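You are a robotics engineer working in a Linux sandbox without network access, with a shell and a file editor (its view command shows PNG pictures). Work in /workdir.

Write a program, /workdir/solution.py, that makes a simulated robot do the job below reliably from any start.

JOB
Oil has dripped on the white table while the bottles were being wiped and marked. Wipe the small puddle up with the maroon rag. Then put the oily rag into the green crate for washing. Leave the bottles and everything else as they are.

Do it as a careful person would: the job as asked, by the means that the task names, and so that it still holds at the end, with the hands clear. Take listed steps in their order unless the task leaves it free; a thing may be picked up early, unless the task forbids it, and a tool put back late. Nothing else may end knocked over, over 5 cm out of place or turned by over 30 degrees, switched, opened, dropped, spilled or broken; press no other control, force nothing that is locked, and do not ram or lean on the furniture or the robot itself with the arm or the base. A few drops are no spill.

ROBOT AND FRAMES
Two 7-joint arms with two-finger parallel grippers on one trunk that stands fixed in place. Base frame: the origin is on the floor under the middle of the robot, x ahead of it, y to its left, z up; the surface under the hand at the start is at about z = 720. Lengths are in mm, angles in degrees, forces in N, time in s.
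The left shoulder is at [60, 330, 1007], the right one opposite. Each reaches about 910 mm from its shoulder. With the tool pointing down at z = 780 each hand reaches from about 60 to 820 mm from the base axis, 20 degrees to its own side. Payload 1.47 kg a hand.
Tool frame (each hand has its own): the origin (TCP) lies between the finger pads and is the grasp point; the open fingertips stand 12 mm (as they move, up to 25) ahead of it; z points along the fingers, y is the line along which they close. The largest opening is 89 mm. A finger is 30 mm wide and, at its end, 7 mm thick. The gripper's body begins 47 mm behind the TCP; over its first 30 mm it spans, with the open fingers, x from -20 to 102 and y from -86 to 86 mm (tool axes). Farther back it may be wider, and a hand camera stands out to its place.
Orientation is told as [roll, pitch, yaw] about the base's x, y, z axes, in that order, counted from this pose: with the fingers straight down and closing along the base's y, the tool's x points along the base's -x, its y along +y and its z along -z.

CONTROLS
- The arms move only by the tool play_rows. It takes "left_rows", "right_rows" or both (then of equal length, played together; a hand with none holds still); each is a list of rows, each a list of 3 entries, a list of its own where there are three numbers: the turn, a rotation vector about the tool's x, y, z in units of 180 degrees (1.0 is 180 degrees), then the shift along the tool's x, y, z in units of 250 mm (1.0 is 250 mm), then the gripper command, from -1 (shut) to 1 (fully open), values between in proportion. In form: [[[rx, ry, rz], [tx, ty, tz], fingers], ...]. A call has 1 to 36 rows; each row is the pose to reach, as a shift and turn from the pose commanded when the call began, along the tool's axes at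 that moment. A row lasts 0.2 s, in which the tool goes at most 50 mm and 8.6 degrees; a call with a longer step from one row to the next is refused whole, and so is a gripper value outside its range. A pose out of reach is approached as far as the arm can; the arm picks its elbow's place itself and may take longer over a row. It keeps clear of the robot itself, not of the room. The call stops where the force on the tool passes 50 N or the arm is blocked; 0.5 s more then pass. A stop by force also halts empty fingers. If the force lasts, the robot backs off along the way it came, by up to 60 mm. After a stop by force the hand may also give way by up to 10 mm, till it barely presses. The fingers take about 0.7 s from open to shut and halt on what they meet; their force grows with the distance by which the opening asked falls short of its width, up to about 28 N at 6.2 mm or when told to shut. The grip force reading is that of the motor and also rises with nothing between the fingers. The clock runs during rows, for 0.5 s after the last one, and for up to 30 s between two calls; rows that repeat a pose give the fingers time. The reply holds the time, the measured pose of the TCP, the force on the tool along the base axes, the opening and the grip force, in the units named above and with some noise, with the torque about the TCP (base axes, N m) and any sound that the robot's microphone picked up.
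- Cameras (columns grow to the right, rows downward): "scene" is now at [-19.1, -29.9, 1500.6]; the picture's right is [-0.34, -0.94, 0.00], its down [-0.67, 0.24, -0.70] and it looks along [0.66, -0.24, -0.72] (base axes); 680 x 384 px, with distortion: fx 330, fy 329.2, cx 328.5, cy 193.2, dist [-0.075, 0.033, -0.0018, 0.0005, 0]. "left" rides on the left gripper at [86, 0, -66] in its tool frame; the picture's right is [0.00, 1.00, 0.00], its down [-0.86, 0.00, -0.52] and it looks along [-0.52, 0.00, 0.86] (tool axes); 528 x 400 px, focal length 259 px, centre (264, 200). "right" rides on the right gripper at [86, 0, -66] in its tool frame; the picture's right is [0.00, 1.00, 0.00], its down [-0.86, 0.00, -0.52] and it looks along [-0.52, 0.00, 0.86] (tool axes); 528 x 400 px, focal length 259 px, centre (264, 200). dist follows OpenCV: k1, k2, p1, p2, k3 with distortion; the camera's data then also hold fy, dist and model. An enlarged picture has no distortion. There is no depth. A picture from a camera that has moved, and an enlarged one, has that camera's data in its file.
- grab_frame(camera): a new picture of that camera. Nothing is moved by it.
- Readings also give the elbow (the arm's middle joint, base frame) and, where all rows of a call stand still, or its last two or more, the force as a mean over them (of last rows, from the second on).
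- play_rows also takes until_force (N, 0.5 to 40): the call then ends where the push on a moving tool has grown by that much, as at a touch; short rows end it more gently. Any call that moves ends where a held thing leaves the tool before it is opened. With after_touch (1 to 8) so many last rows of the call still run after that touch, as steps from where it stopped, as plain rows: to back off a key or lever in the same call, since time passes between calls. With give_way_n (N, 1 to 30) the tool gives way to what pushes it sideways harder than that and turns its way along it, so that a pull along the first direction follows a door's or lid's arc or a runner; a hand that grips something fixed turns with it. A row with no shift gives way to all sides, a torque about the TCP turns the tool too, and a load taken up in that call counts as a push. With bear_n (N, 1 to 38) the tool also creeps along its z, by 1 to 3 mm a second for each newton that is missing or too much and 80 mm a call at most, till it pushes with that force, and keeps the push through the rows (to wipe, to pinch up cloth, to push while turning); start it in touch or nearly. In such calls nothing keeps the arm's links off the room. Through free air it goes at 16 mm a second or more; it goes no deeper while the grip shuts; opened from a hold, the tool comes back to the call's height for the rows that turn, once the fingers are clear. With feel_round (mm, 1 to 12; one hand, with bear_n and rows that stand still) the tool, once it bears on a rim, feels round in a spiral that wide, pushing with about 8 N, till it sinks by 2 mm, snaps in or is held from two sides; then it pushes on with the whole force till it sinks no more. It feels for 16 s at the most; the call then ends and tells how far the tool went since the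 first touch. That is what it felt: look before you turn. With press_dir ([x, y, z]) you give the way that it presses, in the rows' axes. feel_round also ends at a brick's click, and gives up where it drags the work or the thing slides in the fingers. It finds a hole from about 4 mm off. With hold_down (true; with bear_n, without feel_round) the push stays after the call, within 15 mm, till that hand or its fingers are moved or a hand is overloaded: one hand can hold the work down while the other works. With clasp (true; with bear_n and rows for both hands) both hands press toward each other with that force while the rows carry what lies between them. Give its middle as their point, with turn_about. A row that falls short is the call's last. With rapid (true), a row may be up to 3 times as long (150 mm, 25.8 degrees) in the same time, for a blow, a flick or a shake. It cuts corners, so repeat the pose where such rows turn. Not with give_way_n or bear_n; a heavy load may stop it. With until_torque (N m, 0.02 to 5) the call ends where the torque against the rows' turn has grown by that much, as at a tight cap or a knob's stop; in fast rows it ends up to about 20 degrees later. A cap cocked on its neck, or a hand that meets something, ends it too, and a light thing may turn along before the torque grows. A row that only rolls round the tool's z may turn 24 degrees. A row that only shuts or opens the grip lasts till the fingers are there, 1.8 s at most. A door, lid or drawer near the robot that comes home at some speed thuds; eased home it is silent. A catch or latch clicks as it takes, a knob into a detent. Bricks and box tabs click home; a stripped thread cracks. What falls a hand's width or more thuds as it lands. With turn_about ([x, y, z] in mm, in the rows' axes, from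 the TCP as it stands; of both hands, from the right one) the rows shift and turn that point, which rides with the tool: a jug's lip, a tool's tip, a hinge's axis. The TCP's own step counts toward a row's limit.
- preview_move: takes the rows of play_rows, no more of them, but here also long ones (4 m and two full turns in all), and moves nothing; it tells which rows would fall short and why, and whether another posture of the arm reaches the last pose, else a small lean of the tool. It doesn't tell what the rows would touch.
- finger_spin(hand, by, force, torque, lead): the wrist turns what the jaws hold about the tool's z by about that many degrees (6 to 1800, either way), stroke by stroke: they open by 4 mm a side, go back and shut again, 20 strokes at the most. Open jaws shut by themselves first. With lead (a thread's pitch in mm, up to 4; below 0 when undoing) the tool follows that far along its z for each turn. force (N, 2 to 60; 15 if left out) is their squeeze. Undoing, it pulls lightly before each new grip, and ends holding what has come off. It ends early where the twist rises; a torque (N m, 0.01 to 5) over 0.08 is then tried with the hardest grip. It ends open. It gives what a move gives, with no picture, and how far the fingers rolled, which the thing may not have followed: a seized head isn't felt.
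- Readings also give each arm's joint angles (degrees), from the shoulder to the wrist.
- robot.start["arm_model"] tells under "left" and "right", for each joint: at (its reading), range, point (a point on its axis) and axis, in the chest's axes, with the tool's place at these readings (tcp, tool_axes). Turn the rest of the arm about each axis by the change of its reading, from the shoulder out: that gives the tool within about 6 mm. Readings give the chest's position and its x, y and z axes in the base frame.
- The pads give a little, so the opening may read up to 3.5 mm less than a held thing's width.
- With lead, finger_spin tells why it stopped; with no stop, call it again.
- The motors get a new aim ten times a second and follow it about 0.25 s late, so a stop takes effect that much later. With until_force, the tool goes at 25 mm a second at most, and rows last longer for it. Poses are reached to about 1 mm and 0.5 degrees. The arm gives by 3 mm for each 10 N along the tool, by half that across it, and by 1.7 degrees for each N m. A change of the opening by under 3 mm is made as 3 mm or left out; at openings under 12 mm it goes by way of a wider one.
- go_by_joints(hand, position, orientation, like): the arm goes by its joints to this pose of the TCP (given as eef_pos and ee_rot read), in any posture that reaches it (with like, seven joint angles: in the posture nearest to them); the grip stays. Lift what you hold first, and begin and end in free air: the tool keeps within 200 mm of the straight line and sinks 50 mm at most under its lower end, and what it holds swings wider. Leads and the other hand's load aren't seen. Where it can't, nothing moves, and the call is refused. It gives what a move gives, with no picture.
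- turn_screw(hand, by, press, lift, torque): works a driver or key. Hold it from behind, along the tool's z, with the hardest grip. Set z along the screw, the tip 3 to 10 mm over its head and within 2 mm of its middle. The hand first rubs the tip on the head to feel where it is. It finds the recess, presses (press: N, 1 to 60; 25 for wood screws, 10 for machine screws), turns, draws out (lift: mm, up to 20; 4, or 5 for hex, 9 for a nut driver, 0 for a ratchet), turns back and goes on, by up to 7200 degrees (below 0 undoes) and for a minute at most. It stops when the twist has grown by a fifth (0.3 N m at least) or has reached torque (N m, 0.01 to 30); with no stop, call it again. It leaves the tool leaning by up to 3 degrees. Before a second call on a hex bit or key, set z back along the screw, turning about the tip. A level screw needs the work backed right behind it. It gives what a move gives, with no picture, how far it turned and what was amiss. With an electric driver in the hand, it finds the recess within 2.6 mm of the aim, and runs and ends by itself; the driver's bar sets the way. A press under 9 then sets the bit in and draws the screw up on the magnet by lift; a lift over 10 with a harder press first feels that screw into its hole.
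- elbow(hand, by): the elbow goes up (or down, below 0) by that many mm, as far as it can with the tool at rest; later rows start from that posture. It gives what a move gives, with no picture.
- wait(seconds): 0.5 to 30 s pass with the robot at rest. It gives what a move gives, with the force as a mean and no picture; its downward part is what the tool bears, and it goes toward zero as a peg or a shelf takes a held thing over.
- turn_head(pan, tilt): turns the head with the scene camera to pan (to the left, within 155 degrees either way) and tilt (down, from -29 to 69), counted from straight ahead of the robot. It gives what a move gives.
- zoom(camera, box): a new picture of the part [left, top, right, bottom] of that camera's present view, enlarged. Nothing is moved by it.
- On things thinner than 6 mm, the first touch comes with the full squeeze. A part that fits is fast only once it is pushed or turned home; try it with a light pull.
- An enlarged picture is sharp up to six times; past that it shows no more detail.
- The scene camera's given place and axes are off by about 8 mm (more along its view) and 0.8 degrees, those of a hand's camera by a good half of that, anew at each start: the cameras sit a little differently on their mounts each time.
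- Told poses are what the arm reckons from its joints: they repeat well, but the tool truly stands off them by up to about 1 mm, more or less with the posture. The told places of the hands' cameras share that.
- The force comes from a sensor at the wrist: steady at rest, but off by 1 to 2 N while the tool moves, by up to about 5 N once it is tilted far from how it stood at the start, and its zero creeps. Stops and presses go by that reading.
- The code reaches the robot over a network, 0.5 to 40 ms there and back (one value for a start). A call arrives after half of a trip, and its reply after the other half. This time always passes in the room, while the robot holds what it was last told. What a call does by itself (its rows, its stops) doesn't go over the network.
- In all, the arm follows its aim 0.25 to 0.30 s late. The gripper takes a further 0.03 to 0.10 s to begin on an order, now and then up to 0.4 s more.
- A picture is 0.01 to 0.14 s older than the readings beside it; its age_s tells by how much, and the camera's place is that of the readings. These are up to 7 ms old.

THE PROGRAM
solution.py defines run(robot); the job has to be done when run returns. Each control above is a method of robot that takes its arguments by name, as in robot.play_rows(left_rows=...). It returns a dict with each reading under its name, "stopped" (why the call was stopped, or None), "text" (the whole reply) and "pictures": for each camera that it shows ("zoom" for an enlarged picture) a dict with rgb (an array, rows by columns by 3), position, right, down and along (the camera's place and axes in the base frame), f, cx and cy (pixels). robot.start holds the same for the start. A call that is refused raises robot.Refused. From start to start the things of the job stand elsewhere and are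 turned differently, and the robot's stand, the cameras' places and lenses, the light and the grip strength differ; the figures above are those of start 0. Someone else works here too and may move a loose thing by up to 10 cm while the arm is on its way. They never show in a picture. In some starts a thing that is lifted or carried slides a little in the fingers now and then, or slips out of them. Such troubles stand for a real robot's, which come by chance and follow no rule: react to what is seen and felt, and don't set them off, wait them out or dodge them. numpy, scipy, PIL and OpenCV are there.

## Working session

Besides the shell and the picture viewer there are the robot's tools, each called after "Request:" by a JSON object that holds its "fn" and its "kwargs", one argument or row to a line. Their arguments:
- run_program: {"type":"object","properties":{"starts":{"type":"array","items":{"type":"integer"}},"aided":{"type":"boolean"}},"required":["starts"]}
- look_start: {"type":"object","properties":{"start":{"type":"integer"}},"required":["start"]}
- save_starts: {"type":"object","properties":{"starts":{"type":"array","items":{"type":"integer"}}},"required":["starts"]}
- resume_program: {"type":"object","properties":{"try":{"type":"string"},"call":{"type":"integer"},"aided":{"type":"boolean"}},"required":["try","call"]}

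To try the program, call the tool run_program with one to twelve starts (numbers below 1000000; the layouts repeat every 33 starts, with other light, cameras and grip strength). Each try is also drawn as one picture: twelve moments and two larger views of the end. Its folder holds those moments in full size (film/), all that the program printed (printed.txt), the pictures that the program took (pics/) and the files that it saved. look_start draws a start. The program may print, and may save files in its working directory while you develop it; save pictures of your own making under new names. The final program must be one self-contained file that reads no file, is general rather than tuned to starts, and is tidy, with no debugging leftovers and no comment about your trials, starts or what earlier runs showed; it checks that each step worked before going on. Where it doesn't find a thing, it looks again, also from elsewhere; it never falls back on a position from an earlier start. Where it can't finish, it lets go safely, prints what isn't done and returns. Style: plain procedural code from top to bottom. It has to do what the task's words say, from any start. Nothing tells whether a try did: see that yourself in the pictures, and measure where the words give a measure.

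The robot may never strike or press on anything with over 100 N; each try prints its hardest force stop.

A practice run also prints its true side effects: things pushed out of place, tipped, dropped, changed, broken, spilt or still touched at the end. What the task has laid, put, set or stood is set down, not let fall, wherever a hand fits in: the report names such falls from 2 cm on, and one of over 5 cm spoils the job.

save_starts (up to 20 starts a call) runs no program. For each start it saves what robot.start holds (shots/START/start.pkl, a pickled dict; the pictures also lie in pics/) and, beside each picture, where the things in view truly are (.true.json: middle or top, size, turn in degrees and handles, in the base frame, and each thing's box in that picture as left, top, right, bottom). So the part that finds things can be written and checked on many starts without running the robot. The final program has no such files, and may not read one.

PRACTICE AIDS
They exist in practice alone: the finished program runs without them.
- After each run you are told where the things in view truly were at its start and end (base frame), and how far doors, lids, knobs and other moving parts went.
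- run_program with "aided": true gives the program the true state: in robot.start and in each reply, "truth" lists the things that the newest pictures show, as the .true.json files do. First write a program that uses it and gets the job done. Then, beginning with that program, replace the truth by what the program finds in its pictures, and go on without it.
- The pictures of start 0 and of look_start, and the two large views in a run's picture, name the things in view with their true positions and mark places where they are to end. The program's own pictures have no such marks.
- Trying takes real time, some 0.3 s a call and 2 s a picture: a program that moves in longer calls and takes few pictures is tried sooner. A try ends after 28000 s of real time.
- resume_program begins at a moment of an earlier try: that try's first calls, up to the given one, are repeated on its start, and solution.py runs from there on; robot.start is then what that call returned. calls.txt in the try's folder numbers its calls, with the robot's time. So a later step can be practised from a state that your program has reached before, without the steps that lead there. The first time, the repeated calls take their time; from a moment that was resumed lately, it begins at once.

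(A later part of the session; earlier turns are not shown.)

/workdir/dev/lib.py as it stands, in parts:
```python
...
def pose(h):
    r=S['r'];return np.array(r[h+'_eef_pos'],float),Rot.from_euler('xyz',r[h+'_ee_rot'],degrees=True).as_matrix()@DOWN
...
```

```bash
cd /workdir; cat > dev/see.py <<'E'
import cv2
import numpy as np
from scipy import ndimage, optimize

TABLE_Z = 720.0
CRATE_HALF = np.array([200.0, 150.0])
RIM_Z = TABLE_Z + 170.0
CORNERS = np.array([[1, 1], [-1, 1], [-1, -1], [1, -1]])

def lens(pic):
    matrix = np.array([[pic["f"], 0, pic["cx"]], [0, pic.get("fy", pic["f"]), pic["cy"]], [0, 0, 1]])
    return matrix, np.array([pic["right"], pic["down"], pic["along"]], float)

def prepared(pic):
    """The picture without distortion or colour cast, with masks of what it shows."""
    matrix, axes = lens(pic)
    rgb = np.ascontiguousarray(pic["rgb"]).astype(np.float32)
    valid = np.ones(rgb.shape[:2], np.float32)
    if pic.get("dist") is not None:
        dist = np.array(pic["dist"], float)
        rgb, valid = cv2.undistort(rgb, matrix, dist), cv2.undistort(valid, matrix, dist)
    soft = cv2.GaussianBlur(rgb, (0, 0), 0.8) + 6
    low, high = soft.min(2), soft.max(2)
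    pale = (low > 90) & (high < 1.25 * low) & (high < 258)
    if pale.sum() > 500:
        white = np.median(soft[pale & (low >= np.median(low[pale]))], axis=0)
        soft *= white.mean() / white
    r, g, b = np.moveaxis(soft, 2, 0)
    return dict(rgb=rgb, valid=valid > 0.99, matrix=matrix, axes=axes, position=np.array(pic["position"], float),
                green=g > 1.24 * np.maximum(r, b),
                maroon=(r > 1.3 * g) & (b > 1.05 * g) & (r > 1.12 * b) & (r < 1.8 * b) & (r > 45),
                dark=soft.max(2) < 62)

def project(view, points):
    local = (np.asarray(points, float) - view["position"]) @ view["axes"].T
    depth = np.maximum(local[..., 2:], 1.0)
    return local[..., :2] / depth * np.diag(view["matrix"])[:2] + view["matrix"][:2, 2]

def rays(view, mask):
    rows, cols = np.nonzero(mask)
    return np.c_[cols, rows, np.ones(len(rows))] @ np.linalg.inv(view["matrix"]).T @ view["axes"]

def on_plane(view, mask, z):
    """Where the mask's pixels meet the level plane z, and the area that each covers there."""
    ray = rays(view, mask)
    ray = ray[ray[:, 2] < -0.2]
    depth = (z - view["position"][2]) / ray[:, 2]
    return view["position"][:2] + ray[:, :2] * depth[:, None], (depth / view["matrix"][0, 0]) ** 2 / -ray[:, 2]

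def blobs(mask, least):
    labels, count = ndimage.label(mask)
    sizes = np.bincount(labels.ravel())
    return [labels == i for i in np.argsort(-sizes) if i > 0 and sizes[i] >= least]

def rag_in(view, z=TABLE_Z + 15):
    best = None
    for blob in blobs(view["maroon"], 120)[:4]:
        xy, area = on_plane(view, blob, z)
        if area.sum() < 2500:
            continue
        centre = np.average(xy, axis=0, weights=area)
        if 150 < centre[0] < 1000 and abs(centre[1]) < 800 and (best is None or area.sum() > best["area"]):
            best = dict(centre=centre, area=area.sum(), mask=blob)
    return best

def crate_corners(crate):
    c, s = np.cos(np.radians(crate[2])), np.sin(np.radians(crate[2]))
    return crate[:2] + (CORNERS * CRATE_HALF) @ np.array([[c, s], [-s, c]])

def fit_crate(views, guess=None):
    evidence, seeds = [], []
    for view in views:
        green = cv2.morphologyEx(view["green"].astype(np.uint8), cv2.MORPH_CLOSE, np.ones((11, 11), np.uint8)) > 0
        parts = blobs(green, 1200)
        if not parts:
            continue
        green = np.any(parts, axis=0)
        weight = np.where(green, 1.0, np.where(view["dark"] | view["maroon"] | ~view["valid"], 0.0, -0.4))
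        evidence.append((view, np.pad(np.cumsum(weight, axis=1), ((0, 0), (1, 0))) / green.sum(), green))
        xy, area = on_plane(view, parts[0], (TABLE_Z + RIM_Z) / 2)
        if len(xy):
            seeds.append(np.average(xy, axis=0, weights=area))
    if not seeds:
        return None,0
    def misfit(crate):
        corners = crate_corners(crate)
        box = np.vstack([np.c_[corners, [RIM_Z] * 4], np.c_[crate[:2] + 0.97 * (corners - crate[:2]), [TABLE_Z] * 4]])
        total = 0.0
        for view, sums, _ in evidence:
            hull = cv2.convexHull(project(view, box).astype(np.float32))[:, 0].astype(float)
            a, b = hull, np.roll(hull, 1, axis=0)
            rows = np.arange(len(sums))
            t = (rows[:, None] - a[:, 1]) / (b[:, 1] - a[:, 1] + 1e-9)
            x = np.where((t >= 0) & (t <= 1), a[:, 0] + t * (b[:, 0] - a[:, 0]), np.nan)
            hit = ~np.isnan(x).all(1)
            first, last = (np.clip(np.rint(f(x[hit], axis=1)), 0, sums.shape[1] - 1).astype(int) for f in (np.nanmin, np.nanmax))
            total += (sums[rows[hit], last] - sums[rows[hit], first]).sum()
        return -total / len(evidence)
    starts = [np.r_[np.mean(seeds, axis=0), yaw] for yaw in (0, 45, 90, 135)] if guess is None else [np.array(guess, float)]
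    best = None
    for start in starts:
        simplex = np.vstack([start, start + np.diag([40, 40, 15])])
        fit = optimize.minimize(misfit, start, method="Nelder-Mead", options=dict(initial_simplex=simplex, xatol=1, fatol=1e-3))
        if best is None or fit.fun < best.fun:
            best = fit
    return best.x, -best.fun

def table_map(view, low, high, cell):
    xs, ys = np.meshgrid(np.arange(low[0], high[0], cell), np.arange(low[1], high[1], cell), indexing="ij")
    px = project(view, np.dstack([xs, ys, np.full(xs.shape, TABLE_Z)])).astype(np.float32)
    top = cv2.remap(view["rgb"] * view["valid"][..., None], px[..., 0], px[..., 1], cv2.INTER_LINEAR)
    return np.dstack([xs, ys]), top

def oil_maps(view, low, high, cell=2.0):
    xy, top = table_map(view, low, high, cell)
    top = cv2.GaussianBlur(top, (0, 0), 1.0) + 1
    pale = (top.min(2) > 80) & (top.max(2) < 1.25 * top.min(2))
    level = np.percentile(top.mean(2)[pale], 70) if pale.any() else 255
    bare = pale & (top.mean(2) > 0.7 * level)
    weight = bare
    for _ in range(3):
        w = weight.astype(np.float32)
        ground = cv2.GaussianBlur(top * w[..., None], (0, 0), 30 / cell) / (cv2.GaussianBlur(w, (0, 0), 30 / cell)[..., None] + 1e-6)
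        ratio = top / (ground + 1e-3)
        shade = 1 - ratio[..., 0]
        tint = (ratio[..., 1] + ratio[..., 2]) / 2 - ratio[..., 0]
        weight = bare & (shade < 0.02) 
    return xy, top, bare, shade, tint
E
cat > dev/t1.py <<'E'
import sys,pickle,json,time,os;sys.path.insert(0,'dev')
from see import *
np.set_printoptions(precision=0,suppress=True)
tiles=[];E=[]
for s in sorted(map(int,os.listdir('shots'))):
    d=pickle.load(open(f'shots/{s}/start.pkl','rb'));th={}
    for c in ('scene','left','right'):
        for t in json.load(open(f'shots/{s}/pics/000_{c}.true.json'))['things']: th[t['name']]=t
    V={c:prepared(p) for c,p in d['pictures'].items()}
    rc=np.array(th['maroon rag']['centre'][:2]);cc=np.r_[th['plastic crate']['centre'][:2],th['plastic crate']['yaw']]
    o=[]
    for c in V:
        r=rag_in(V[c]);o.append(None if r is None else (c[0],r['centre']-rc,int(r['area'])))
    t=time.process_time();cr,sc=fit_crate([V['scene'],V['right']]);t=time.process_time()-t
    e=cr-cc;e[2]=(e[2]+90)%180-90;E.append(e)
    e2=fit_crate([V['scene']])[0]-cc;e2[2]=(e2[2]+90)%180-90
    c,sn=np.cos(np.radians(cc[2])),np.sin(np.radians(cc[2]));l=np.abs((rc-cc[:2])@np.array([[c,-sn],[sn,c]]))-CRATE_HALF
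    P=rc+[-222,160]
    xy,top,bare,sh,ti=oil_maps(V['left'],P-90,P+90)
    print(s,' '.join(f'{a[0]}{a[1]}{a[2]}' if a else 'None' for a in o),'crate',e,round(sc,2),round(t,2),e2,'clr',int(np.linalg.norm(np.maximum(l,0))),'shade',round(float(sh[38:52,38:52].mean()),3),'tint',round(float(ti[38:52,38:52].mean()),3),round(float(ti[:20].std()),4))
    tiles.append(np.vstack([np.clip(128+sh*900,0,255),np.clip(128+ti*2500,0,255)]).astype(np.uint8))
while len(tiles)%18:tiles.append(tiles[0]*0)
cv2.imwrite('out/a.png',np.vstack([np.hstack(tiles[i:i+18]) for i in range(0,len(tiles),18)]))
print(np.abs(E).max(0))
E
python dev/t1.py
```

```text
0 s[ 9. -5.]33467 r[-12. -19.]27945 l[-20. -11.]31883 crate [ 2.  1. -1.] 0.93 0.06 [ 18. -12.  -1.] clr 324 shade 0.078 tint 0.02 0.0026
1 s[-1.  9.]31982 r[-24. -40.]20132 l[-18.   2.]31652 crate [ 1.  5. -0.] 0.96 0.07 [ 7.  3. -1.] clr 353 shade 0.107 tint 0.021 0.0018
2 s[-24.   6.]31166 r[-11. -21.]28237 l[-22.  -5.]31392 crate [-1.  2. -0.] 0.95 0.06 [-3.  3. -0.] clr 325 shade 0.112 tint 0.019 0.0022
3 s[ 0. -7.]31741 r[-4.  2.]32696 l[-3. -0.]31843 crate [ 6. -0. -1.] 0.95 0.06 [ 18. -13.  -0.] clr 242 shade 0.102 tint 0.025 0.0013
4 s[-12.  -5.]31298 r[-19. -24.]27372 l[-22.   4.]30714 crate [-8. -4. -0.] 0.92 0.06 [ 5. -9.  0.] clr 332 shade 0.059 tint 0.043 0.0008
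5 s[-3. -2.]32134 r[-28. -62.]17111 l[-8. -4.]31841 crate [-1. -7. -0.] 0.95 0.06 [ 8. -7. -1.] clr 305 shade 0.083 tint 0.023 0.002
6 s[-23.   4.]32256 r[-20. -35.]24371 l[-23.  -1.]30668 crate [-4.  6. -0.] 0.92 0.06 [-5.  8. -1.] clr 219 shade 0.117 tint 0.023 0.0015
7 s[-7. 12.]32323 r[-7. -6.]31775 l[-17.  -6.]31126 crate [ 1.  6. -0.] 0.94 0.07 [ 9.  9. -0.] clr 153 shade 0.109 tint 0.026 0.0023
8 s[21. -1.]34882 r[-10. -14.]30879 l[-9. -4.]31708 crate [-0. -6. -0.] 0.93 0.11 [ 19. -10.  -0.] clr 197 shade 0.1 tint 0.027 0.0016
9 s[-20. -21.]29828 r[-16. -48.]19436 l[-19.  -1.]31540 crate [-5. -4. -1.] 0.96 0.06 [-6. -9. -1.] clr 346 shade 0.087 tint 0.02 0.001
10 s[16.  3.]34152 r[-30. -37.]24007 l[-12.  -2.]31681 crate [-8. -6. -0.] 0.91 0.05 [21. -6.  1.] clr 139 shade 0.083 tint 0.021 0.0026
11 s[-1. -1.]32205 r[-7.  2.]32568 l[-22.   4.]30446 crate [7. 2. 0.] 0.91 0.08 [12. -6. -1.] clr 175 shade 0.098 tint 0.018 0.0044
12 s[ 9. -2.]31534 r[-13. -22.]28399 l[-13.   5.]32654 crate [ 6.  0. -1.] 0.95 0.07 [25. -2. -0.] clr 270 shade 0.1 tint 0.029 0.0015
13 s[  1. -11.]31221 r[-30. -36.]20273 l[-8.  2.]32019 crate [-3.  5.  1.] 0.92 0.06 [  9. -13.  -1.] clr 355 shade 0.078 tint 0.02 0.0016
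14 s[-18.  15.]32110 r[-18.  -3.]29198 l[-18.   6.]30823 crate [-6. 14. -1.] 0.95 0.07 [-8. 16. -1.] clr 400 shade 0.11 tint 0.021 0.0014
15 s[0. 2.]33266 r[-18. -57.]14919 l[-15.  -4.]32456 crate [6. 3. 0.] 0.92 0.07 [ 7.  1. -0.] clr 301 shade 0.106 tint 0.024 0.0013
16 s[7. 7.]31942 r[-17. -16.]27586 l[-17.   0.]32135 crate [-1.  4.  1.] 0.96 0.05 [12.  7. -0.] clr 257 shade 0.109 tint 0.026 0.0013
17 s[-5. 13.]30388 r[-16. -35.]22987 l[-19.   0.]29583 crate [-5. 11. -1.] 0.88 0.06 [10. 16. -0.] clr 336 shade 0.081 tint 0.023 0.0022
18 s[1. 3.]32869 r[ -8. -18.]28632 l[-19.   6.]30572 crate [ 2. -1.  1.] 0.97 0.06 [ 9. -5. -0.] clr 345 shade 0.1 tint 0.022 0.0021
19 s[23. -6.]34440 r[-13. -17.]32720 l[-19.  -4.]31819 crate [ -4. -11.  -0.] 0.93 0.06 [ 21. -13.  -0.] clr 211 shade 0.095 tint 0.02 0.001
20 s[-3. 12.]31238 r[-11.  -7.]33363 l[-20.  -1.]30768 crate [-4.  3.  2.] 0.92 0.06 [19. 18. -1.] clr 176 shade 0.101 tint 0.024 0.0014
21 s[-33.   1.]30742 r[-19. -10.]30953 l[-16.  -3.]31060 crate [-6. -1.  0.] 0.96 0.07 [-5.  3.  1.] clr 229 shade 0.1 tint 0.022 0.0023
22 s[14.  6.]33966 r[-22. -22.]28279 l[-11.   3.]32521 crate [-5.  3. -0.] 0.93 0.06 [18.  0.  0.] clr 202 shade 0.104 tint 0.025 0.002
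23 s[-10.  -6.]32428 r[-28. -30.]24127 l[-15.  -4.]31027 crate [-3. -7.  0.] 0.97 0.06 [-3. -7.  0.] clr 348 shade 0.09 tint 0.021 0.0023
24 s[-15.  -3.]31285 r[-25. -31.]23356 l[-23. -11.]29050 crate [-7.  0.  0.] 0.94 0.06 [ 8. -3. -0.] clr 211 shade 0.052 tint 0.047 0.0008
25 s[0. 8.]33075 r[-17. -30.]24342 l[-10.  10.]32904 crate [ 4.  7. -0.] 0.95 0.06 [12.  7. -0.] clr 336 shade 0.115 tint 0.019 0.0013
26 s[-30.  16.]30651 r[-12. -13.]30426 l[-16.  -4.]30951 crate [-0. 15.  2.] 0.94 0.06 [ 5. 18.  0.] clr 461 shade 0.086 tint 0.019 0.0026
27 s[-13. -17.]28382 r[-16. -19.]27870 l[-19.  -1.]31153 crate [-5. -6. -0.] 0.95 0.06 [-10.  -6.  -1.] clr 333 shade 0.088 tint 0.022 0.0026
28 s[-31.  -0.]30672 r[-5. -6.]31647 l[-21.  -2.]31143 crate [-3.  6.  0.] 0.96 0.06 [-4.  7. -0.] clr 227 shade 0.105 tint 0.024 0.0032
29 s[-26.  -4.]31589 r[-3. -0.]33118 l[-22.   0.]30969 crate [ 1.  3. -0.] 0.96 0.06 [-2. -3.  0.] clr 273 shade 0.086 tint 0.022 0.0016
30 s[  2. -10.]28423 r[-24. -14.]28891 l[-5. -2.]34939 crate [-7.  2. -1.] 0.94 0.06 [15. -2.  0.] clr 321 shade 0.084 tint 0.015 0.0019
31 s[-22. -15.]31063 r[-23. -47.]20991 l[-11.  -3.]31915 crate [ -3. -14.   1.] 0.94 0.06 [ -2. -22.  -0.] clr 370 shade 0.095 tint 0.024 0.0018
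32 s[33.  8.]35336 r[-10. -44.]20734 l[-4. -3.]33126 crate [ 9. -3.  0.] 0.95 0.06 [37. -8.  0.] clr 401 shade 0.08 tint 0.015 0.0023
133 s[18. -6.]34025 r[-31. -22.]26536 l[-16.   2.]31108 crate [ 6. -6. -2.] 0.94 0.06 [ 24. -20.  -0.] clr 353 shade 0.108 tint 0.019 0.0016
134 s[-24. -17.]30705 r[-14.  -4.]30886 l[-14.   7.]32829 crate [-15. -11.  -1.] 0.9 0.06 [-14. -18.  -1.] clr 325 shade 0.103 tint 0.02 0.0022
135 s[-10.  20.]32791 r[-19.  -9.]27353 l[-3. -0.]32210 crate [ 7. 11.  0.] 0.96 0.06 [10. 14.  1.] clr 242 shade 0.098 tint 0.027 0.0016
136 s[-16.   3.]28157 r[-10. -14.]29462 l[-17.  -2.]31320 crate [7. 2. 2.] 0.93 0.06 [15. 12.  2.] clr 332 shade 0.091 tint 0.022 0.0019
137 s[-42.   0.]30117 r[-21. -39.]21698 l[-19.  -2.]30909 crate [-9.  3.  0.] 0.93 0.06 [-13.   6.  -0.] clr 305 shade 0.083 tint 0.041 0.0036
138 s[-13.  -6.]31977 r[-41. -18.]25027 l[-6.  2.]32495 crate [-8. -3.  0.] 0.96 0.06 [ 5. -5. -0.] clr 219 shade 0.108 tint 0.019 0.0013
139 s[-16. -10.]31438 r[-13.  -7.]31724 l[ 0. -2.]33843 crate [ 1. -1. -0.] 0.96 0.06 [ 2. -8. -1.] clr 153 shade 0.114 tint 0.024 0.0019
140 s[-4.  3.]32621 r[-10.   3.]33089 l[-20.   4.]31112 crate [0. 3. 0.] 0.97 0.06 [10.  8.  0.] clr 196 shade 0.119 tint 0.023 0.0011
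141 s[ 16. -20.]32192 r[-14. -50.]19329 l[-6.  2.]33167 crate [ 10. -23.   1.] 0.89 0.07 [ 31. -29.  -0.] clr 346 shade 0.089 tint 0.023 0.0025
142 s[-36.  21.]30924 r[-6. -8.]31586 l[-8. -1.]32142 crate [-5.  6.  3.] 0.91 0.06 [-14.  23.  -1.] clr 139 shade 0.119 tint 0.027 0.0017
143 s[-20. -12.]30893 r[-7. -6.]31474 l[-20.   4.]31803 crate [ 6. -3. -0.] 0.95 0.06 [  6. -10.  -0.] clr 175 shade 0.118 tint 0.032 0.0013
144 s[13. -4.]32747 r[-17. -32.]25583 l[-12.  -9.]32481 crate [ 5. -2. -0.] 0.96 0.07 [20. -8. -1.] clr 270 shade 0.083 tint 0.016 0.0032
145 s[  3. -11.]31991 r[-14. -15.]28895 l[-17.  -1.]31592 crate [ 8. -2.  1.] 0.97 0.07 [16. -6.  1.] clr 355 shade 0.06 tint 0.047 0.0006
146 s[-17.  21.]32388 r[-14.  -7.]28711 l[-11.   0.]33393 crate [ 4. 11.  1.] 0.95 0.07 [ 4. 12.  1.] clr 400 shade 0.103 tint 0.026 0.0024
147 s[ -9. -10.]32696 r[-4. -1.]33500 l[-26.   7.]31021 crate [ 2. -2.  1.] 0.96 0.07 [  5. -10.   0.] clr 301 shade 0.101 tint 0.019 0.0024
148 s[-2.  4.]32668 r[-25. -37.]23690 l[-11.  -2.]31721 crate [-6. -0.  0.] 0.94 0.06 [ 5.  2. -1.] clr 257 shade 0.107 tint 0.024 0.0013
149 s[2. 4.]31813 r[ -5. -10.]29425 l[-8. -5.]32270 crate [-2.  3. -1.] 0.94 0.06 [27.  2.  1.] clr 336 shade 0.074 tint 0.027 0.0011
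150 s[-19. -22.]30667 r[-16. -28.]27689 l[-15.  -2.]31119 crate [  1. -14.   0.] 0.98 0.07 [  3. -21.  -0.] clr 345 shade 0.107 tint 0.022 0.0011
151 s[-12.   1.]30945 r[-6. -7.]31963 l[-20.  -1.]30582 crate [ 9. -0. -0.] 0.95 0.06 [12.  4. -1.] clr 211 shade 0.113 tint 0.028 0.0021
152 s[24. -5.]33854 r[-19. -34.]24607 l[-20.  -5.]32160 crate [-5. -4. -0.] 0.9 0.06 [ 27. -11.   0.] clr 176 shade 0.107 tint 0.027 0.0013
[15. 23.  3.]
```

View /workdir/out/a.png

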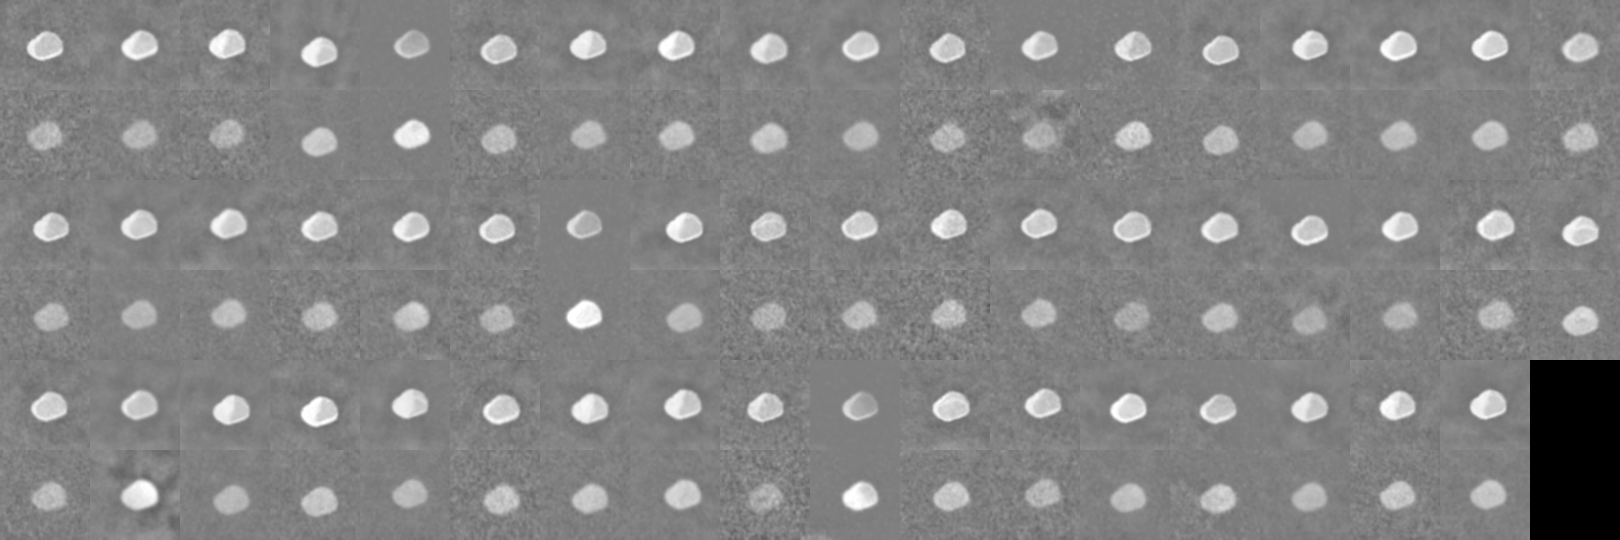

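```bash
cd /workdir; cat > dev/main.py <<'E'
"""Wipe the oil off the table with the maroon rag, then lay the rag in the green crate.

The left hand takes the rag and wipes. It passes the rag to the right hand in the air,
so that the oily cloth stays off the table, and the right hand sets it down in the crate.
Lengths are in mm and angles in degrees, in the base frame.
"""
import cv2
import numpy as np
from scipy import ndimage, optimize
from scipy.spatial.transform import Rotation

TABLE_Z = 720.0
RIM_Z = TABLE_Z + 170.0
CRATE_FLOOR_Z = TABLE_Z + 12.0
CRATE_HALF = np.array([200.0, 150.0])
CRATE_WALL = 15.0

SHOULDER = {"left": np.array([60.0, 330.0, 1007.0]), "right": np.array([60.0, -330.0, 1007.0])}
ARM_SPAN = 636.0                                # shoulder to wrist, a little short of stretched
WRIST = np.array([-76.0, 0.0, -247.0])          # in the tool frame
POINTING_DOWN = np.diag([-1.0, 1.0, -1.0])
OPEN, HALF_OPEN, SHUT = 1.0, 0.3, -1.0
LOOKOUT = {"left": np.array([520.0, 300.0, 1100.0]), "right": np.array([500.0, -300.0, 1120.0])}
MEETING = np.array([520.0, 220.0, 1150.0])      # where the hands meet, high over the table
WIPE_FORCE = 6.0

reading = {}
grip = {}


# ---------------------------------------------------------------- moving

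def unit(angle):
    return np.array([np.cos(np.radians(angle)), np.sin(np.radians(angle))])


def bearing(hand, point):
    """The direction of a point from that hand's shoulder."""
    return np.degrees(np.arctan2(point[1] - SHOULDER[hand][1], point[0] - SHOULDER[hand][0]))


def euler(aim, tilt):
    """The hand with its camera toward `aim`, and the fingers raised that way by `tilt`."""
    return [0.0, float(tilt), float(aim % 360 - 180)]


def axes_of(angles):
    return Rotation.from_euler("xyz", angles, degrees=True).as_matrix() @ POINTING_DOWN


def tcp(hand):
    return np.array(reading[hand + "_eef_pos"], float)


def in_reach(hand, point, aim, tilt):
    span = np.linalg.norm(point + axes_of(euler(aim, tilt)) @ WRIST - SHOULDER[hand])
    return 260 < span < ARM_SPAN


def holds(hand):
    return grip[hand] == SHUT and 1.0 < reading[hand + "_finger_gap"] < 40


def glide(robot, hand, points, attitude=None, step=35.0, **options):
    """Go along straight lines, turning to (aim, tilt) on the first. True if nothing stopped it."""
    here, axes = tcp(hand), axes_of(reading[hand + "_ee_rot"])
    goal_axes = axes if attitude is None else axes_of(euler(*attitude))
    way = []
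    for point in np.array(points, float):
        turn = Rotation.from_matrix(axes.T @ goal_axes).as_rotvec()
        count = int(np.ceil(max(np.linalg.norm(point - here) / step, np.degrees(np.linalg.norm(turn)) / 7, 1)))
        for part in np.arange(1, count + 1) / count:
            way.append((here + part * (point - here), axes @ Rotation.from_rotvec(part * turn).as_matrix()))
        here, axes = point, goal_axes
    for first in range(0, len(way), 36):
        here, axes = tcp(hand), axes_of(reading[hand + "_ee_rot"])
        rows = [[(Rotation.from_matrix(axes.T @ turned).as_rotvec() / np.pi).tolist(),
                 (axes.T @ (point - here) / 250).tolist(), grip[hand]] for point, turned in way[first:first + 36]]
        reading.update(robot.play_rows(**{hand + "_rows": rows}, **options))
        if reading["stopped"]:
            return False
    return True


def swing(robot, hand, point, aim, tilt):
    """A long move through free air, ending with the elbow up. True if the hand got there."""
    side = 1 if hand == "right" else -1
    heading = bearing(hand, point)
    like = [side * heading, 20, 0, 105, 0, 55 - tilt, side * ((heading - aim + 180) % 360 - 180)]
    try:
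        reading.update(robot.go_by_joints(hand=hand, position=[float(v) for v in point],
                                          orientation=euler(aim, tilt), like=[float(v) for v in like]))
    except robot.Refused:
        glide(robot, hand, [point], (aim, tilt))
    return np.linalg.norm(tcp(hand) - point) < 15


def set_grip(robot, hand, value):
    grip[hand] = value
    reading.update(robot.play_rows(**{hand + "_rows": [[[0, 0, 0], [0, 0, 0], value]]}))


def rise(robot, hand, z):
    if tcp(hand)[2] < z - 5:
        glide(robot, hand, [np.r_[tcp(hand)[:2], z]], step=30)


def touch_down(robot, hand, surface_z, force):
    """Sink gently till the fingers bear on something. True if that is at the given surface."""
    glide(robot, hand, [np.r_[tcp(hand)[:2], surface_z]], step=15, until_force=force)
    return tcp(hand)[2] < surface_z + 55


def go_to_lookout(robot, hand):
    """Park an empty hand over its side of the table, with its camera looking straight down."""
    if np.linalg.norm(tcp(hand) - LOOKOUT[hand]) > 15:
        rise(robot, hand, RIM_Z + 110)
        swing(robot, hand, LOOKOUT[hand], 0, 30)
    if grip[hand] != OPEN:
        set_grip(robot, hand, OPEN)


def face(robot, point):
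    pan = np.degrees(np.arctan2(point[1], point[0]))
    tilt = np.degrees(np.arctan2(1500 - TABLE_Z, np.hypot(point[0], point[1])))
    reading.update(robot.turn_head(pan=float(pan), tilt=float(min(tilt, 65))))


# ---------------------------------------------------------------- seeing

def view_of(picture):
    """A picture without distortion, with its camera and with masks of its colours."""
    matrix = np.array([[picture["f"], 0, picture["cx"]], [0, picture.get("fy", picture["f"]), picture["cy"]], [0, 0, 1]])
    rgb = np.array(picture["rgb"], np.float32)
    if picture.get("dist") is not None:
        rgb = cv2.undistort(rgb, matrix, np.array(picture["dist"], float))
    soft = cv2.GaussianBlur(rgb, (0, 0), 0.8) + 6
    low, high = soft.min(2), soft.max(2)
    pale = (low > 90) & (high < 1.25 * low) & (high < 258)
    if pale.sum() > 500:
        white = np.median(soft[pale & (low >= np.median(low[pale]))], axis=0)
        soft *= white.mean() / white
    r, g, b = np.moveaxis(soft, 2, 0)
    return dict(rgb=rgb, matrix=matrix, position=np.array(picture["position"], float),
                axes=np.array([picture["right"], picture["down"], picture["along"]], float),
                green=g > 1.24 * np.maximum(r, b), dark=high < 62,
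                maroon=(r > 1.3 * g) & (b > 1.05 * g) & (r > 1.12 * b) & (r < 1.8 * b) & (r > 45))


def look(robot, *cameras):
    return [view_of(robot.grab_frame(camera=camera)["pictures"][camera]) for camera in cameras]


def project(view, points):
    local = (np.asarray(points, float) - view["position"]) @ view["axes"].T
    return local[..., :2] / np.maximum(local[..., 2:], 1.0) * np.diag(view["matrix"])[:2] + view["matrix"][:2, 2]


def sample(view, image, xy, z):
    """What the image holds at a grid of places on the level z; zero outside the picture."""
    pixels = project(view, np.dstack([xy, np.full(xy.shape[:2], z)])).astype(np.float32)
    return cv2.remap(image.astype(np.float32), pixels[..., 0].copy(), pixels[..., 1].copy(), cv2.INTER_LINEAR)


def on_level(view, mask, z):
    """Where the mask's pixels meet the level z, and the area that each covers there."""
    rows, cols = np.nonzero(mask)
    rays = np.c_[cols, rows, np.ones(len(rows))] @ np.linalg.inv(view["matrix"]).T @ view["axes"]
    rays = rays[rays[:, 2] < -0.2]
    depth = (z - view["position"][2]) / rays[:, 2]
    return view["position"][:2] + rays[:, :2] * depth[:, None], (depth / view["matrix"][0, 0]) ** 2 / -rays[:, 2]


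def blobs(mask, least):
    """The connected parts of at least so many pixels, the largest first."""
    labels, _ = ndimage.label(mask)
    sizes = np.bincount(labels.ravel())
    return [labels == i for i in np.argsort(-sizes) if i > 0 and sizes[i] >= least]


def oil_in(view, low, high, cell, least_area):
    """Patches a shade darker and bluer than the bare table round them, the clearest first.

    Also gives the places at which the table could be seen at all.
    """
    xy = np.dstack(np.meshgrid(np.arange(low[0], high[0], cell), np.arange(low[1], high[1], cell), indexing="ij"))
    top = cv2.GaussianBlur(sample(view, view["rgb"], xy, TABLE_Z), (0, 0), 1.2) + 1
    bare = (top.min(2) > 70) & (top.max(2) < 1.25 * top.min(2))
    if not bare.any():
        return [], xy[bare]
    bare &= top.mean(2) > 0.65 * np.percentile(top.mean(2)[bare], 70)
    clean = bare
    for _ in range(3):
        weight = clean.astype(np.float32)
        ground = cv2.GaussianBlur(top * weight[..., None], (0, 0), 25 / cell)
        ratio = top * cv2.GaussianBlur(weight, (0, 0), 25 / cell)[..., None] / (ground + 1e-3)
        shade, tint = 1 - ratio[..., 0], ratio[..., 1:].mean(2) - ratio[..., 0]
        clean = bare & (shade < 0.02)
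    inland = ndimage.binary_erosion(bare, iterations=int(8 / cell))
    patches = []
    for blob in blobs(bare & (shade + 0.5 * tint > 0.04), least_area / cell ** 2):
        around = ndimage.binary_dilation(blob, iterations=5) & ~ndimage.binary_dilation(blob, iterations=2)
        blueness, darkness = tint[blob].mean() - tint[around].mean(), shade[blob].mean() - shade[around].mean()
        if inland[blob].all() and blueness > 0.006 and darkness > 0.025 and np.ptp(xy[blob], axis=0).max() < 200:
            patches.append((blueness * blob.sum(), xy[blob]))
    return [points for _, points in sorted(patches, key=lambda patch: -patch[0])], xy[bare]


def puddle_in(views):
    """The puddle's points as the nearest camera sees them, where two cameras agree if they can."""
    found = []
    for view in views:
        for points in oil_in(view, (250, -500), (850, 700), 2.0, 500)[0][:3]:
            found.append((view, points, points.mean(0)))
    if not found:
        return None

    def doubt(entry):
        view, points, centre = entry
        witnesses = sum(np.linalg.norm(centre - other) < 50 for _, _, other in found)
        return -witnesses, np.linalg.norm(view["position"] - np.r_[centre, TABLE_Z])
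    return min(found, key=doubt)[1]


def crate_axes(crate):
    return np.array([unit(crate[2]), unit(crate[2] + 90)])


def outside_crate(crate, xy):
    """How far points lie outside the crate's outline; below zero within it."""
    over = np.abs((xy - crate[:2]) @ crate_axes(crate).T) - CRATE_HALF
    return np.linalg.norm(np.maximum(over, 0), axis=-1) + np.minimum(over.max(-1), 0)


def crate_misfit(crate, evidence):
    """How badly the outline of a crate at (x, y, yaw) encloses the green in the views; -1 at best."""
    corners = np.array([[1, 1], [-1, 1], [-1, -1], [1, -1]]) * CRATE_HALF @ crate_axes(crate)
    box = np.vstack([np.c_[crate[:2] + corners, [RIM_Z] * 4], np.c_[crate[:2] + 0.97 * corners, [TABLE_Z] * 4]])
    total = 0.0
    for view, weight in evidence:
        inside = np.zeros(weight.shape, np.uint8)
        hull = cv2.convexHull(np.clip(project(view, box), -20000, 20000).astype(np.float32))
        cv2.fillConvexPoly(inside, np.rint(hull * 16).astype(np.int32), 1, shift=4)
        total += cv2.sumElems(weight * inside)[0]
    return -total / len(evidence)


def crate_in(views):
    """The crate's (x, y, yaw), or None."""
    evidence, seeds = [], []
    for view in views:
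        closed = cv2.morphologyEx(view["green"].astype(np.uint8), cv2.MORPH_CLOSE, np.ones((11, 11), np.uint8))
        parts = blobs(closed, 1200)
        if not parts:
            continue
        green = np.any(parts, axis=0)
        xy, area = on_level(view, green, (TABLE_Z + RIM_Z) / 2)
        if area.sum() > 30000:
            weight = np.where(green, 1.0, np.where(view["dark"] | view["maroon"], 0.0, -0.4)) / green.sum()
            evidence.append((view, weight.astype(np.float32)))
            seeds.append(np.average(xy, axis=0, weights=area))
    if not seeds:
        return None
    fits = []
    for yaw in (0, 45, 90, 135):
        start = np.r_[np.mean(seeds, axis=0), yaw]
        options = dict(initial_simplex=np.vstack([start, start + np.diag([40, 40, 15])]), xatol=1, fatol=1e-3)
        fits.append(optimize.minimize(crate_misfit, start, args=(evidence,), method="Nelder-Mead", options=options))
    best = min(fits, key=lambda fit: fit.fun)
    return best.x if best.fun < -0.6 else None


def rag_on_rim(view, crate):
    """The middle of the stretch of rim that the rag hides, and the direction across that wall."""
    best = None
    for side in range(4):
        across = crate[2] + 90 * side
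        out, half = CRATE_HALF[side % 2] - CRATE_WALL / 2, CRATE_HALF[1 - side % 2]
        stations = crate[:2] + out * unit(across) + np.arange(-half, half, 5)[:, None] * unit(across + 90)
        band = stations[:, None] + np.arange(-20, 21, 2)[:, None] * unit(across)
        hidden = ((sample(view, view["maroon"], band, RIM_Z) > 0.5).mean(1) > 0.6) & \
                 ((sample(view, view["green"], band, RIM_Z) > 0.5).mean(1) < 0.2)
        if hidden.sum() >= 4 and (best is None or hidden.sum() > best[0]):
            best = hidden.sum(), stations[hidden].mean(0), across
    return best and best[1:]


def rag_in(views, crate):
    """The loose rag as the best of the views shows it: on the table, on the crate's rim or in the crate."""
    best = None
    for view in views:
        for blob in blobs(view["maroon"], 120)[:3]:
            xy, area = on_level(view, blob, TABLE_Z + 15)
            if area.sum() < 2500:
                continue
            centre = np.average(xy, axis=0, weights=area)
            worth = area.sum() / np.linalg.norm(view["position"] - np.r_[centre, TABLE_Z])
            if 150 < centre[0] < 1000 and abs(centre[1]) < 800 and (best is None or worth > best[0]):
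                best = worth, view, blob, xy, centre
    if best is None:
        return None
    _, view, blob, xy, centre = best
    draped = rag_on_rim(view, crate)
    if draped:
        return dict(place="rim", centre=draped[0], z=RIM_Z, across=draped[1])
    inside = outside_crate(crate, centre) < 0 and np.mean(outside_crate(crate, on_level(view, blob, RIM_Z)[0]) < 0) > 0.9
    return dict(place="crate" if inside else "table", centre=centre, z=CRATE_FLOOR_Z if inside else TABLE_Z, points=xy)


def search(robot, find):
    """Apply `find` to views from the lookouts, with the head turned one way after another."""
    for hand in ("left", "right"):
        if not holds(hand):
            go_to_lookout(robot, hand)
    for y in (0, 350, -350):
        face(robot, (550, y))
        found = find(look(robot, "left", "right", "scene"))
        if found is not None:
            return found
    return None


def crate_again(views, crate):
    """The crate where the views show it now, else where it was last seen."""
    found = crate_in(views)
    return crate if found is None else found


# ---------------------------------------------------------------- the steps

def room_from_crate(crate, point, aim, tilt):
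    """The least distance between the crate's walls and the open hand and wrist in this pose."""
    boxes = [((-15, 15), (-55, 55), (-47, 20)), ((-25, 25), (-86, 86), (-100, -47)),
             ((20, 110), (-30, 30), (-100, -47)), ((-50, 50), (-55, 55), (-220, -100)),
             ((-135, 50), (-60, 60), (-310, -200))]
    shape = np.vstack([np.stack(np.meshgrid(*(np.linspace(*span, 4) for span in box)), -1).reshape(-1, 3) for box in boxes])
    points = point + shape @ axes_of(euler(aim, tilt)).T
    from_wall = np.abs(outside_crate(crate, points[:, :2]) + CRATE_WALL / 2) - CRATE_WALL / 2
    if outside_crate(crate, point[:2]) > 0:
        from_wall = outside_crate(crate, points[:, :2])
    return np.maximum(from_wall, points[:, 2] - RIM_Z).min()


def plan_grasp(hands, rag, crate):
    """The (hand, place, aim, tilt) that pinches the rag nearest to its middle and spares the crate."""
    if rag["place"] == "rim":
        hand = min(hands, key=lambda hand: np.linalg.norm(rag["centre"] - SHOULDER[hand][:2]))
        heading = bearing(hand, rag["centre"])
        aim = heading + (rag["across"] - heading + 90) % 180 - 90
        tilts = [tilt for tilt in (0, 15, 30) if in_reach(hand, np.r_[rag["centre"], RIM_Z + 60], aim, tilt)]
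        return (hand, rag["centre"], aim, tilts[0]) if tilts else None
    places = [rag["centre"] + radius * unit(angle) for radius in (20, 40, 65) for angle in range(0, 360, 45)]
    places = [rag["centre"]] + [place for place in places if np.linalg.norm(rag["points"] - place, axis=1).min() < 4]
    # Leaning forward keeps the hand's camera back from what stands behind the rag.
    attitudes = [(0, 30, 0), (25, 30, 30), (-25, 30, 30), (0, 50, 70)]
    attitudes += [(turn, 0, 60 + abs(turn) / 10) for turn in range(-135, 136, 15)]
    options = []
    for hand in hands:
        for place in places:
            cost = np.linalg.norm(place - rag["centre"]) + 0.1 * np.linalg.norm(place - SHOULDER[hand][:2])
            options += [(cost + extra, hand, place, bearing(hand, place) + turn, tilt) for turn, tilt, extra in attitudes]
    for _, hand, place, aim, tilt in sorted(options, key=lambda option: option[0]):
        point = np.r_[place, rag["z"] + 15]
        if in_reach(hand, point, aim, tilt) and room_from_crate(crate, point, aim, tilt) > 20:
            return hand, place, aim, tilt
    return None


def hover_over(hand, place, aim, tilt):
    """A point in reach, above the crate's height, from which the hand's camera sees the place."""
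    point = np.r_[place - 2.5 * tilt * unit(aim), RIM_Z + 110]
    while not in_reach(hand, point, aim, tilt) and np.linalg.norm(point[:2] - SHOULDER[hand][:2]) > 500:
        point[:2] -= 10 * unit(bearing(hand, point))
    return point


def pick_up(robot, hands, rag, crate):
    """Pinch the rag and lift it, looking again on the way in case something has been moved."""
    for _ in range(4):
        plan = plan_grasp(hands, rag, crate)
        if plan is None:
            return crate
        hand, place, aim, tilt = plan
        hands = [hand]
        rise(robot, hand, RIM_Z + 110)
        if not swing(robot, hand, hover_over(hand, place, aim, tilt), aim, tilt):
            return crate
        if grip[hand] != OPEN:
            set_grip(robot, hand, OPEN)
        views = look(robot, hand, "scene") + ([] if hand == "right" else look(robot, "right"))
        crate = crate_again(views, crate)
        rag = rag_in(views[:1], crate)
        plan = rag and plan_grasp(hands, rag, crate)
        if plan is None:
            return crate
        if abs(plan[2] - aim) > 30 or plan[3] != tilt:
            continue
        _, place, aim, tilt = plan
        if not glide(robot, hand, [np.r_[place, RIM_Z + 70], np.r_[place, rag["z"] + 70]], (aim, tilt), step=30):
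            return crate
        close = rag_in(look(robot, hand), crate)
        if close is None:
            return crate
        if rag["place"] == "table" and np.linalg.norm(close["centre"] - rag["centre"]) > 45:
            rag = close
            continue
        if touch_down(robot, hand, rag["z"], 4):
            set_grip(robot, hand, SHUT)
        if not holds(hand):
            set_grip(robot, hand, OPEN)
        lifted = np.r_[place - 1.5 * tilt * unit(aim), max(rag["z"] + 220, RIM_Z + 60)]
        glide(robot, hand, [np.r_[place, rag["z"] + 80], lifted], step=25)
        return crate
    return crate


def wipe(robot, oil):
    """Rub the rag over the oil in overlapping strokes, lengthwise and then crosswise."""
    centre, half = (oil.min(0) + oil.max(0)) / 2, np.maximum(np.ptp(oil, axis=0) / 2 + 5, 20)
    passes = []
    for along in (0, 1):
        lanes = np.linspace(-half[1 - along], half[1 - along], int(np.ceil(half[1 - along] / 12)) + 1)
        stroke = (half[along] + 25) * np.array([-1, 1])
        ends = [(end, lane) for i, lane in enumerate(lanes) for end in stroke[::(-1) ** i]]
        passes.append(centre + np.array(ends)[:, ::(-1) ** along])
    first = passes[0][0]
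    if not (glide(robot, "left", [np.r_[first, TABLE_Z + 210], np.r_[first, TABLE_Z + 70]], (bearing("left", centre), 0), step=30)
            and touch_down(robot, "left", TABLE_Z, 4) and holds("left")):
        return False
    for ends in passes:
        if not glide(robot, "left", [np.r_[end, tcp("left")[2]] for end in ends], step=20, bear_n=WIPE_FORCE):
            return False
    return holds("left")


def oil_left(robot, centre):
    """The points of oil still on the table round `centre`; None if that place can't be seen."""
    face(robot, centre)
    for offset in ((-110, 170), (-130, -130)):
        place = centre + offset
        if not glide(robot, "left", [np.r_[tcp("left")[:2], TABLE_Z + 190], np.r_[place, TABLE_Z + 230]],
                     (bearing("left", place), 20), step=30):
            return None
        hand_view, head_view = look(robot, "left", "scene")
        col, row = project(head_view, np.r_[centre, TABLE_Z])
        box = np.clip([col - 80, row - 55, col + 80, row + 55], 0, head_view["rgb"].shape[1::-1] * 2)
        enlarged = view_of(robot.zoom(camera="scene", box=[int(edge) for edge in box])["pictures"]["zoom"])
        drops, seen = [np.zeros((0, 2))], False
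        for view in (hand_view, enlarged):
            patches, bare = oil_in(view, centre - 150, centre + 150, 1.0, 15)
            drops += [points for points in patches if np.linalg.norm(points.mean(0) - centre) < 110]
            seen |= np.sum(np.linalg.norm(bare - centre, axis=1) < 75) > 0.98 * np.pi * 75 ** 2
        if seen or len(drops) > 1:
            return np.vstack(drops)
    return None


def hand_over(robot):
    """The right hand takes the hanging rag from the side; only then does the left let go."""
    aim = bearing("right", MEETING)
    take = MEETING - [0, 0, 75] - np.r_[10 * unit(aim), 0]
    ready = take - np.r_[120 * unit(aim), 0]
    if not (swing(robot, "left", MEETING, aim, 0) and holds("left") and swing(robot, "right", ready, aim, 90)):
        return
    for lower in (0, 25):
        if grip["right"] != OPEN:
            set_grip(robot, "right", OPEN)
        if holds("left") and glide(robot, "right", [take - [0, 0, lower]], (aim, 90), step=20):
            set_grip(robot, "right", SHUT)
        if holds("right"):
            set_grip(robot, "left", HALF_OPEN)
            glide(robot, "left", [MEETING + [0, 0, 55], MEETING + [0, 130, 55]], step=30)
            return
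        set_grip(robot, "right", OPEN)
        glide(robot, "right", [ready])
    go_to_lookout(robot, "right")


def drop_line(crate):
    """The place and aim at which the upright right hand has most room in the crate."""
    heading = bearing("right", crate)
    aim = heading + (crate[2] - heading + 45) % 90 - 45
    return crate[:2] - 25 * unit(aim), aim


def set_down(robot, crate):
    """Lower the rag to the crate's floor and let go there."""
    face(robot, crate)
    crate = crate_again(look(robot, "scene"), crate)
    place, aim = drop_line(crate)
    high = next((z for z in range(1140, 990, -10) if in_reach("right", np.r_[place, z], aim, 0)), 990)
    rise(robot, "right", high - 70)
    if not (swing(robot, "right", np.r_[place, high], aim, 0) and holds("right")):
        return crate
    for _ in range(4):
        found = crate_in(look(robot, "right", "scene"))
        if found is None:
            return crate
        crate = found
        place, aim = drop_line(crate)
        off = np.linalg.norm(place - tcp("right")[:2])
        if tcp("right")[2] < RIM_Z + 100 and off < 20:
            break
        way = [np.r_[place, tcp("right")[2]], np.r_[place, RIM_Z + 80]]
        if not (glide(robot, "right", way, (aim, 0), step=30) and holds("right")):
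            return crate
    else:
        return crate
    if touch_down(robot, "right", CRATE_FLOOR_Z + 10, 3):
        glide(robot, "right", [tcp("right") + [0, 0, 6]])
        set_grip(robot, "right", HALF_OPEN)
    rise(robot, "right", RIM_Z + 130)
    return crate


def let_go(robot, free_place):
    """Lay a rag that is still held on the table, and lift the hands clear."""
    for hand in ("left", "right"):
        if holds(hand):
            aim = bearing(hand, free_place)
            tilt = 0 if in_reach(hand, np.r_[free_place, TABLE_Z + 30], aim, 0) else 30
            rise(robot, hand, RIM_Z + 130)
            swing(robot, hand, np.r_[free_place, RIM_Z + 110], aim, tilt)
            touch_down(robot, hand, TABLE_Z, 3)
            set_grip(robot, hand, HALF_OPEN)
        rise(robot, hand, RIM_Z + 110)


def run(robot):
    reading.update(robot.start)
    grip.update(left=OPEN, right=OPEN)
    views = [view_of(picture) for picture in robot.start["pictures"].values()]

    oil = puddle_in(views)
    if oil is None:
        oil = search(robot, puddle_in)
    crate = crate_in(views)
    if crate is None:
        crate = search(robot, crate_in)
    if oil is None or crate is None:
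        print("Nothing is done: the", "puddle" if oil is None else "crate", "was not found.")
        return
    puddle = oil.mean(0)

    rag = rag_in(views, crate)
    wipes, clean, stowed = 0, False, False
    try:
        for _ in range(24):
            wiping = not clean and wipes < 5
            if holds("left") and wiping:
                if wipe(robot, oil):
                    wipes += 1
                    rest = oil_left(robot, puddle)
                    clean = rest is not None and len(rest) == 0
                    oil = oil if rest is None or clean else rest
            elif holds("left"):
                hand_over(robot)
            elif holds("right"):
                crate = set_down(robot, crate)
            else:
                if rag is None:
                    crate = crate_again(search(robot, lambda found: found), crate)
                    rag = search(robot, lambda found: rag_in(found, crate))
                stowed = rag is not None and rag["place"] == "crate"
                if rag is None or stowed:
                    break
                crate = pick_up(robot, ["left"] if wiping else ["left", "right"], rag, crate)
                rag = None
    except robot.Refused as refusal:
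        print("A move was refused:", refusal)

    let_go(robot, puddle)
    if not clean:
        print("Not done: the oil was not seen to be all wiped up.")
    if not stowed:
        print("Not done: the rag was not seen to lie in the crate.")
    if clean and stowed:
        print("The oil is wiped up and the rag lies in the crate.")
E
cat > dev/wrap.py <<'E'


# dev only
np.set_printoptions(precision=0,suppress=True)
_run=run
class _P:
    def __init__(s,r): s.r=r;s.start=r.start;s.Refused=r.Refused;s.n=0
    def __getattr__(s,k):
        def f(**kw):
            import sys
            st=[];fr=sys._getframe(1)
            while fr and fr.f_code.co_name!='run': st.append(fr.f_code.co_name);fr=fr.f_back
            try: o=getattr(s.r,k)(**kw)
            except s.r.Refused as e: print('REFUSED',k,st[::-1],e);raise
            s.n+=1
            h=kw.get('hand') or ('left' if 'left_rows' in kw else 'right' if 'right_rows' in kw else None)
            if h:
                print(s.n,o['time_s'],'/'.join(st[::-1]),h[0],np.array(o[h+'_eef_pos']),np.array(o[h+'_ee_rot']),'F',np.array(o[h+'_contact_force']),'g',o[h+'_finger_gap'],'q',np.array(o[h+'_joint angles']),'ez',int(o[h+'_elbow'][2]),(o['stopped'] or '')[:150].replace('(%s hand): the force on the tool changed by as much as was asked; the commanded pose now lies on the row\'s line, as far along as'%h,'TOUCH'),[l for l in o['text'].split('\n')[21:] if 'short' in l or 'sound' in l or 'heard' in l] or '')
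            return o
        return f
def _tr(name,fmt):
    f=globals()[name]
    def g(*a,**k):
        o=f(*a,**k);print('   ',name,None if o is None else fmt(o));return o
    globals()[name]=g
_tr('crate_in',lambda o:o);_tr('rag_in',lambda o:(o['place'],o['centre']));_tr('puddle_in',lambda o:(o.mean(0),len(o)));_tr('oil_left',lambda o:(len(o),o.mean(0) if len(o) else ''));_tr('plan_grasp',lambda o:(o[0],o[1],int(o[2]),o[3]))
def run(robot): _run(_P(robot))
E
cat > dev/t2.py <<'E'
import sys,pickle,json,time,os;sys.path.insert(0,'dev')
from main import *
np.set_printoptions(precision=0,suppress=True)
E=[];PE=[];T=[]
for s in sorted(map(int,os.listdir('shots'))):
    d=pickle.load(open(f'shots/{s}/start.pkl','rb'));th={}
    for c in ('scene','left','right'):
        for t in json.load(open(f'shots/{s}/pics/000_{c}.true.json'))['things']: th[t['name']]=t
    t=time.process_time()
    V=[view_of(p) for c,p in d['pictures'].items()]
    rc=np.array(th['maroon rag']['centre'][:2]);cc=np.r_[th['plastic crate']['centre'][:2],th['plastic crate']['yaw']]
    oil=puddle_in(V);cr=crate_in(V);rag=rag_in(V,cr);pl=plan_grasp(['left'],rag,cr);T.append(time.process_time()-t)
    e=cr-cc;e[2]=(e[2]+90)%180-90;E.append(e);PE.append(oil.mean(0)-rc)
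    per=[[tuple((p.mean(0)-rc).astype(int).tolist()) for p in oil_in(v,(250,-500),(850,700),2.0,500)[0]] for v in V]
    odd=[len(p)!=1 for p in per]
    if any(odd) or pl[3]!=30 or np.linalg.norm(pl[1]-rag['centre'])>1 or rag['place']!='table': print(s,per,rag['place'],pl[1]-rc,int(pl[2]),pl[3])
print(np.abs(E).max(0),np.min(PE,0),np.max(PE,0),max(T))
E
python dev/t2.py
```

```text
14 [[(-220, 188)], [], [(-221, 169)]] table [-18.   6.] -24 30
144 [[(-193, 172)], [], [(-217, 159)]] table [-12.  -9.] -20 30
[ 9. 12.  1.] [-225.  158.] [-208.  181.] 0.5648512529999996
```

```bash
cd /workdir; cat dev/main.py dev/wrap.py > solution.py
```

```text
(no output)
```

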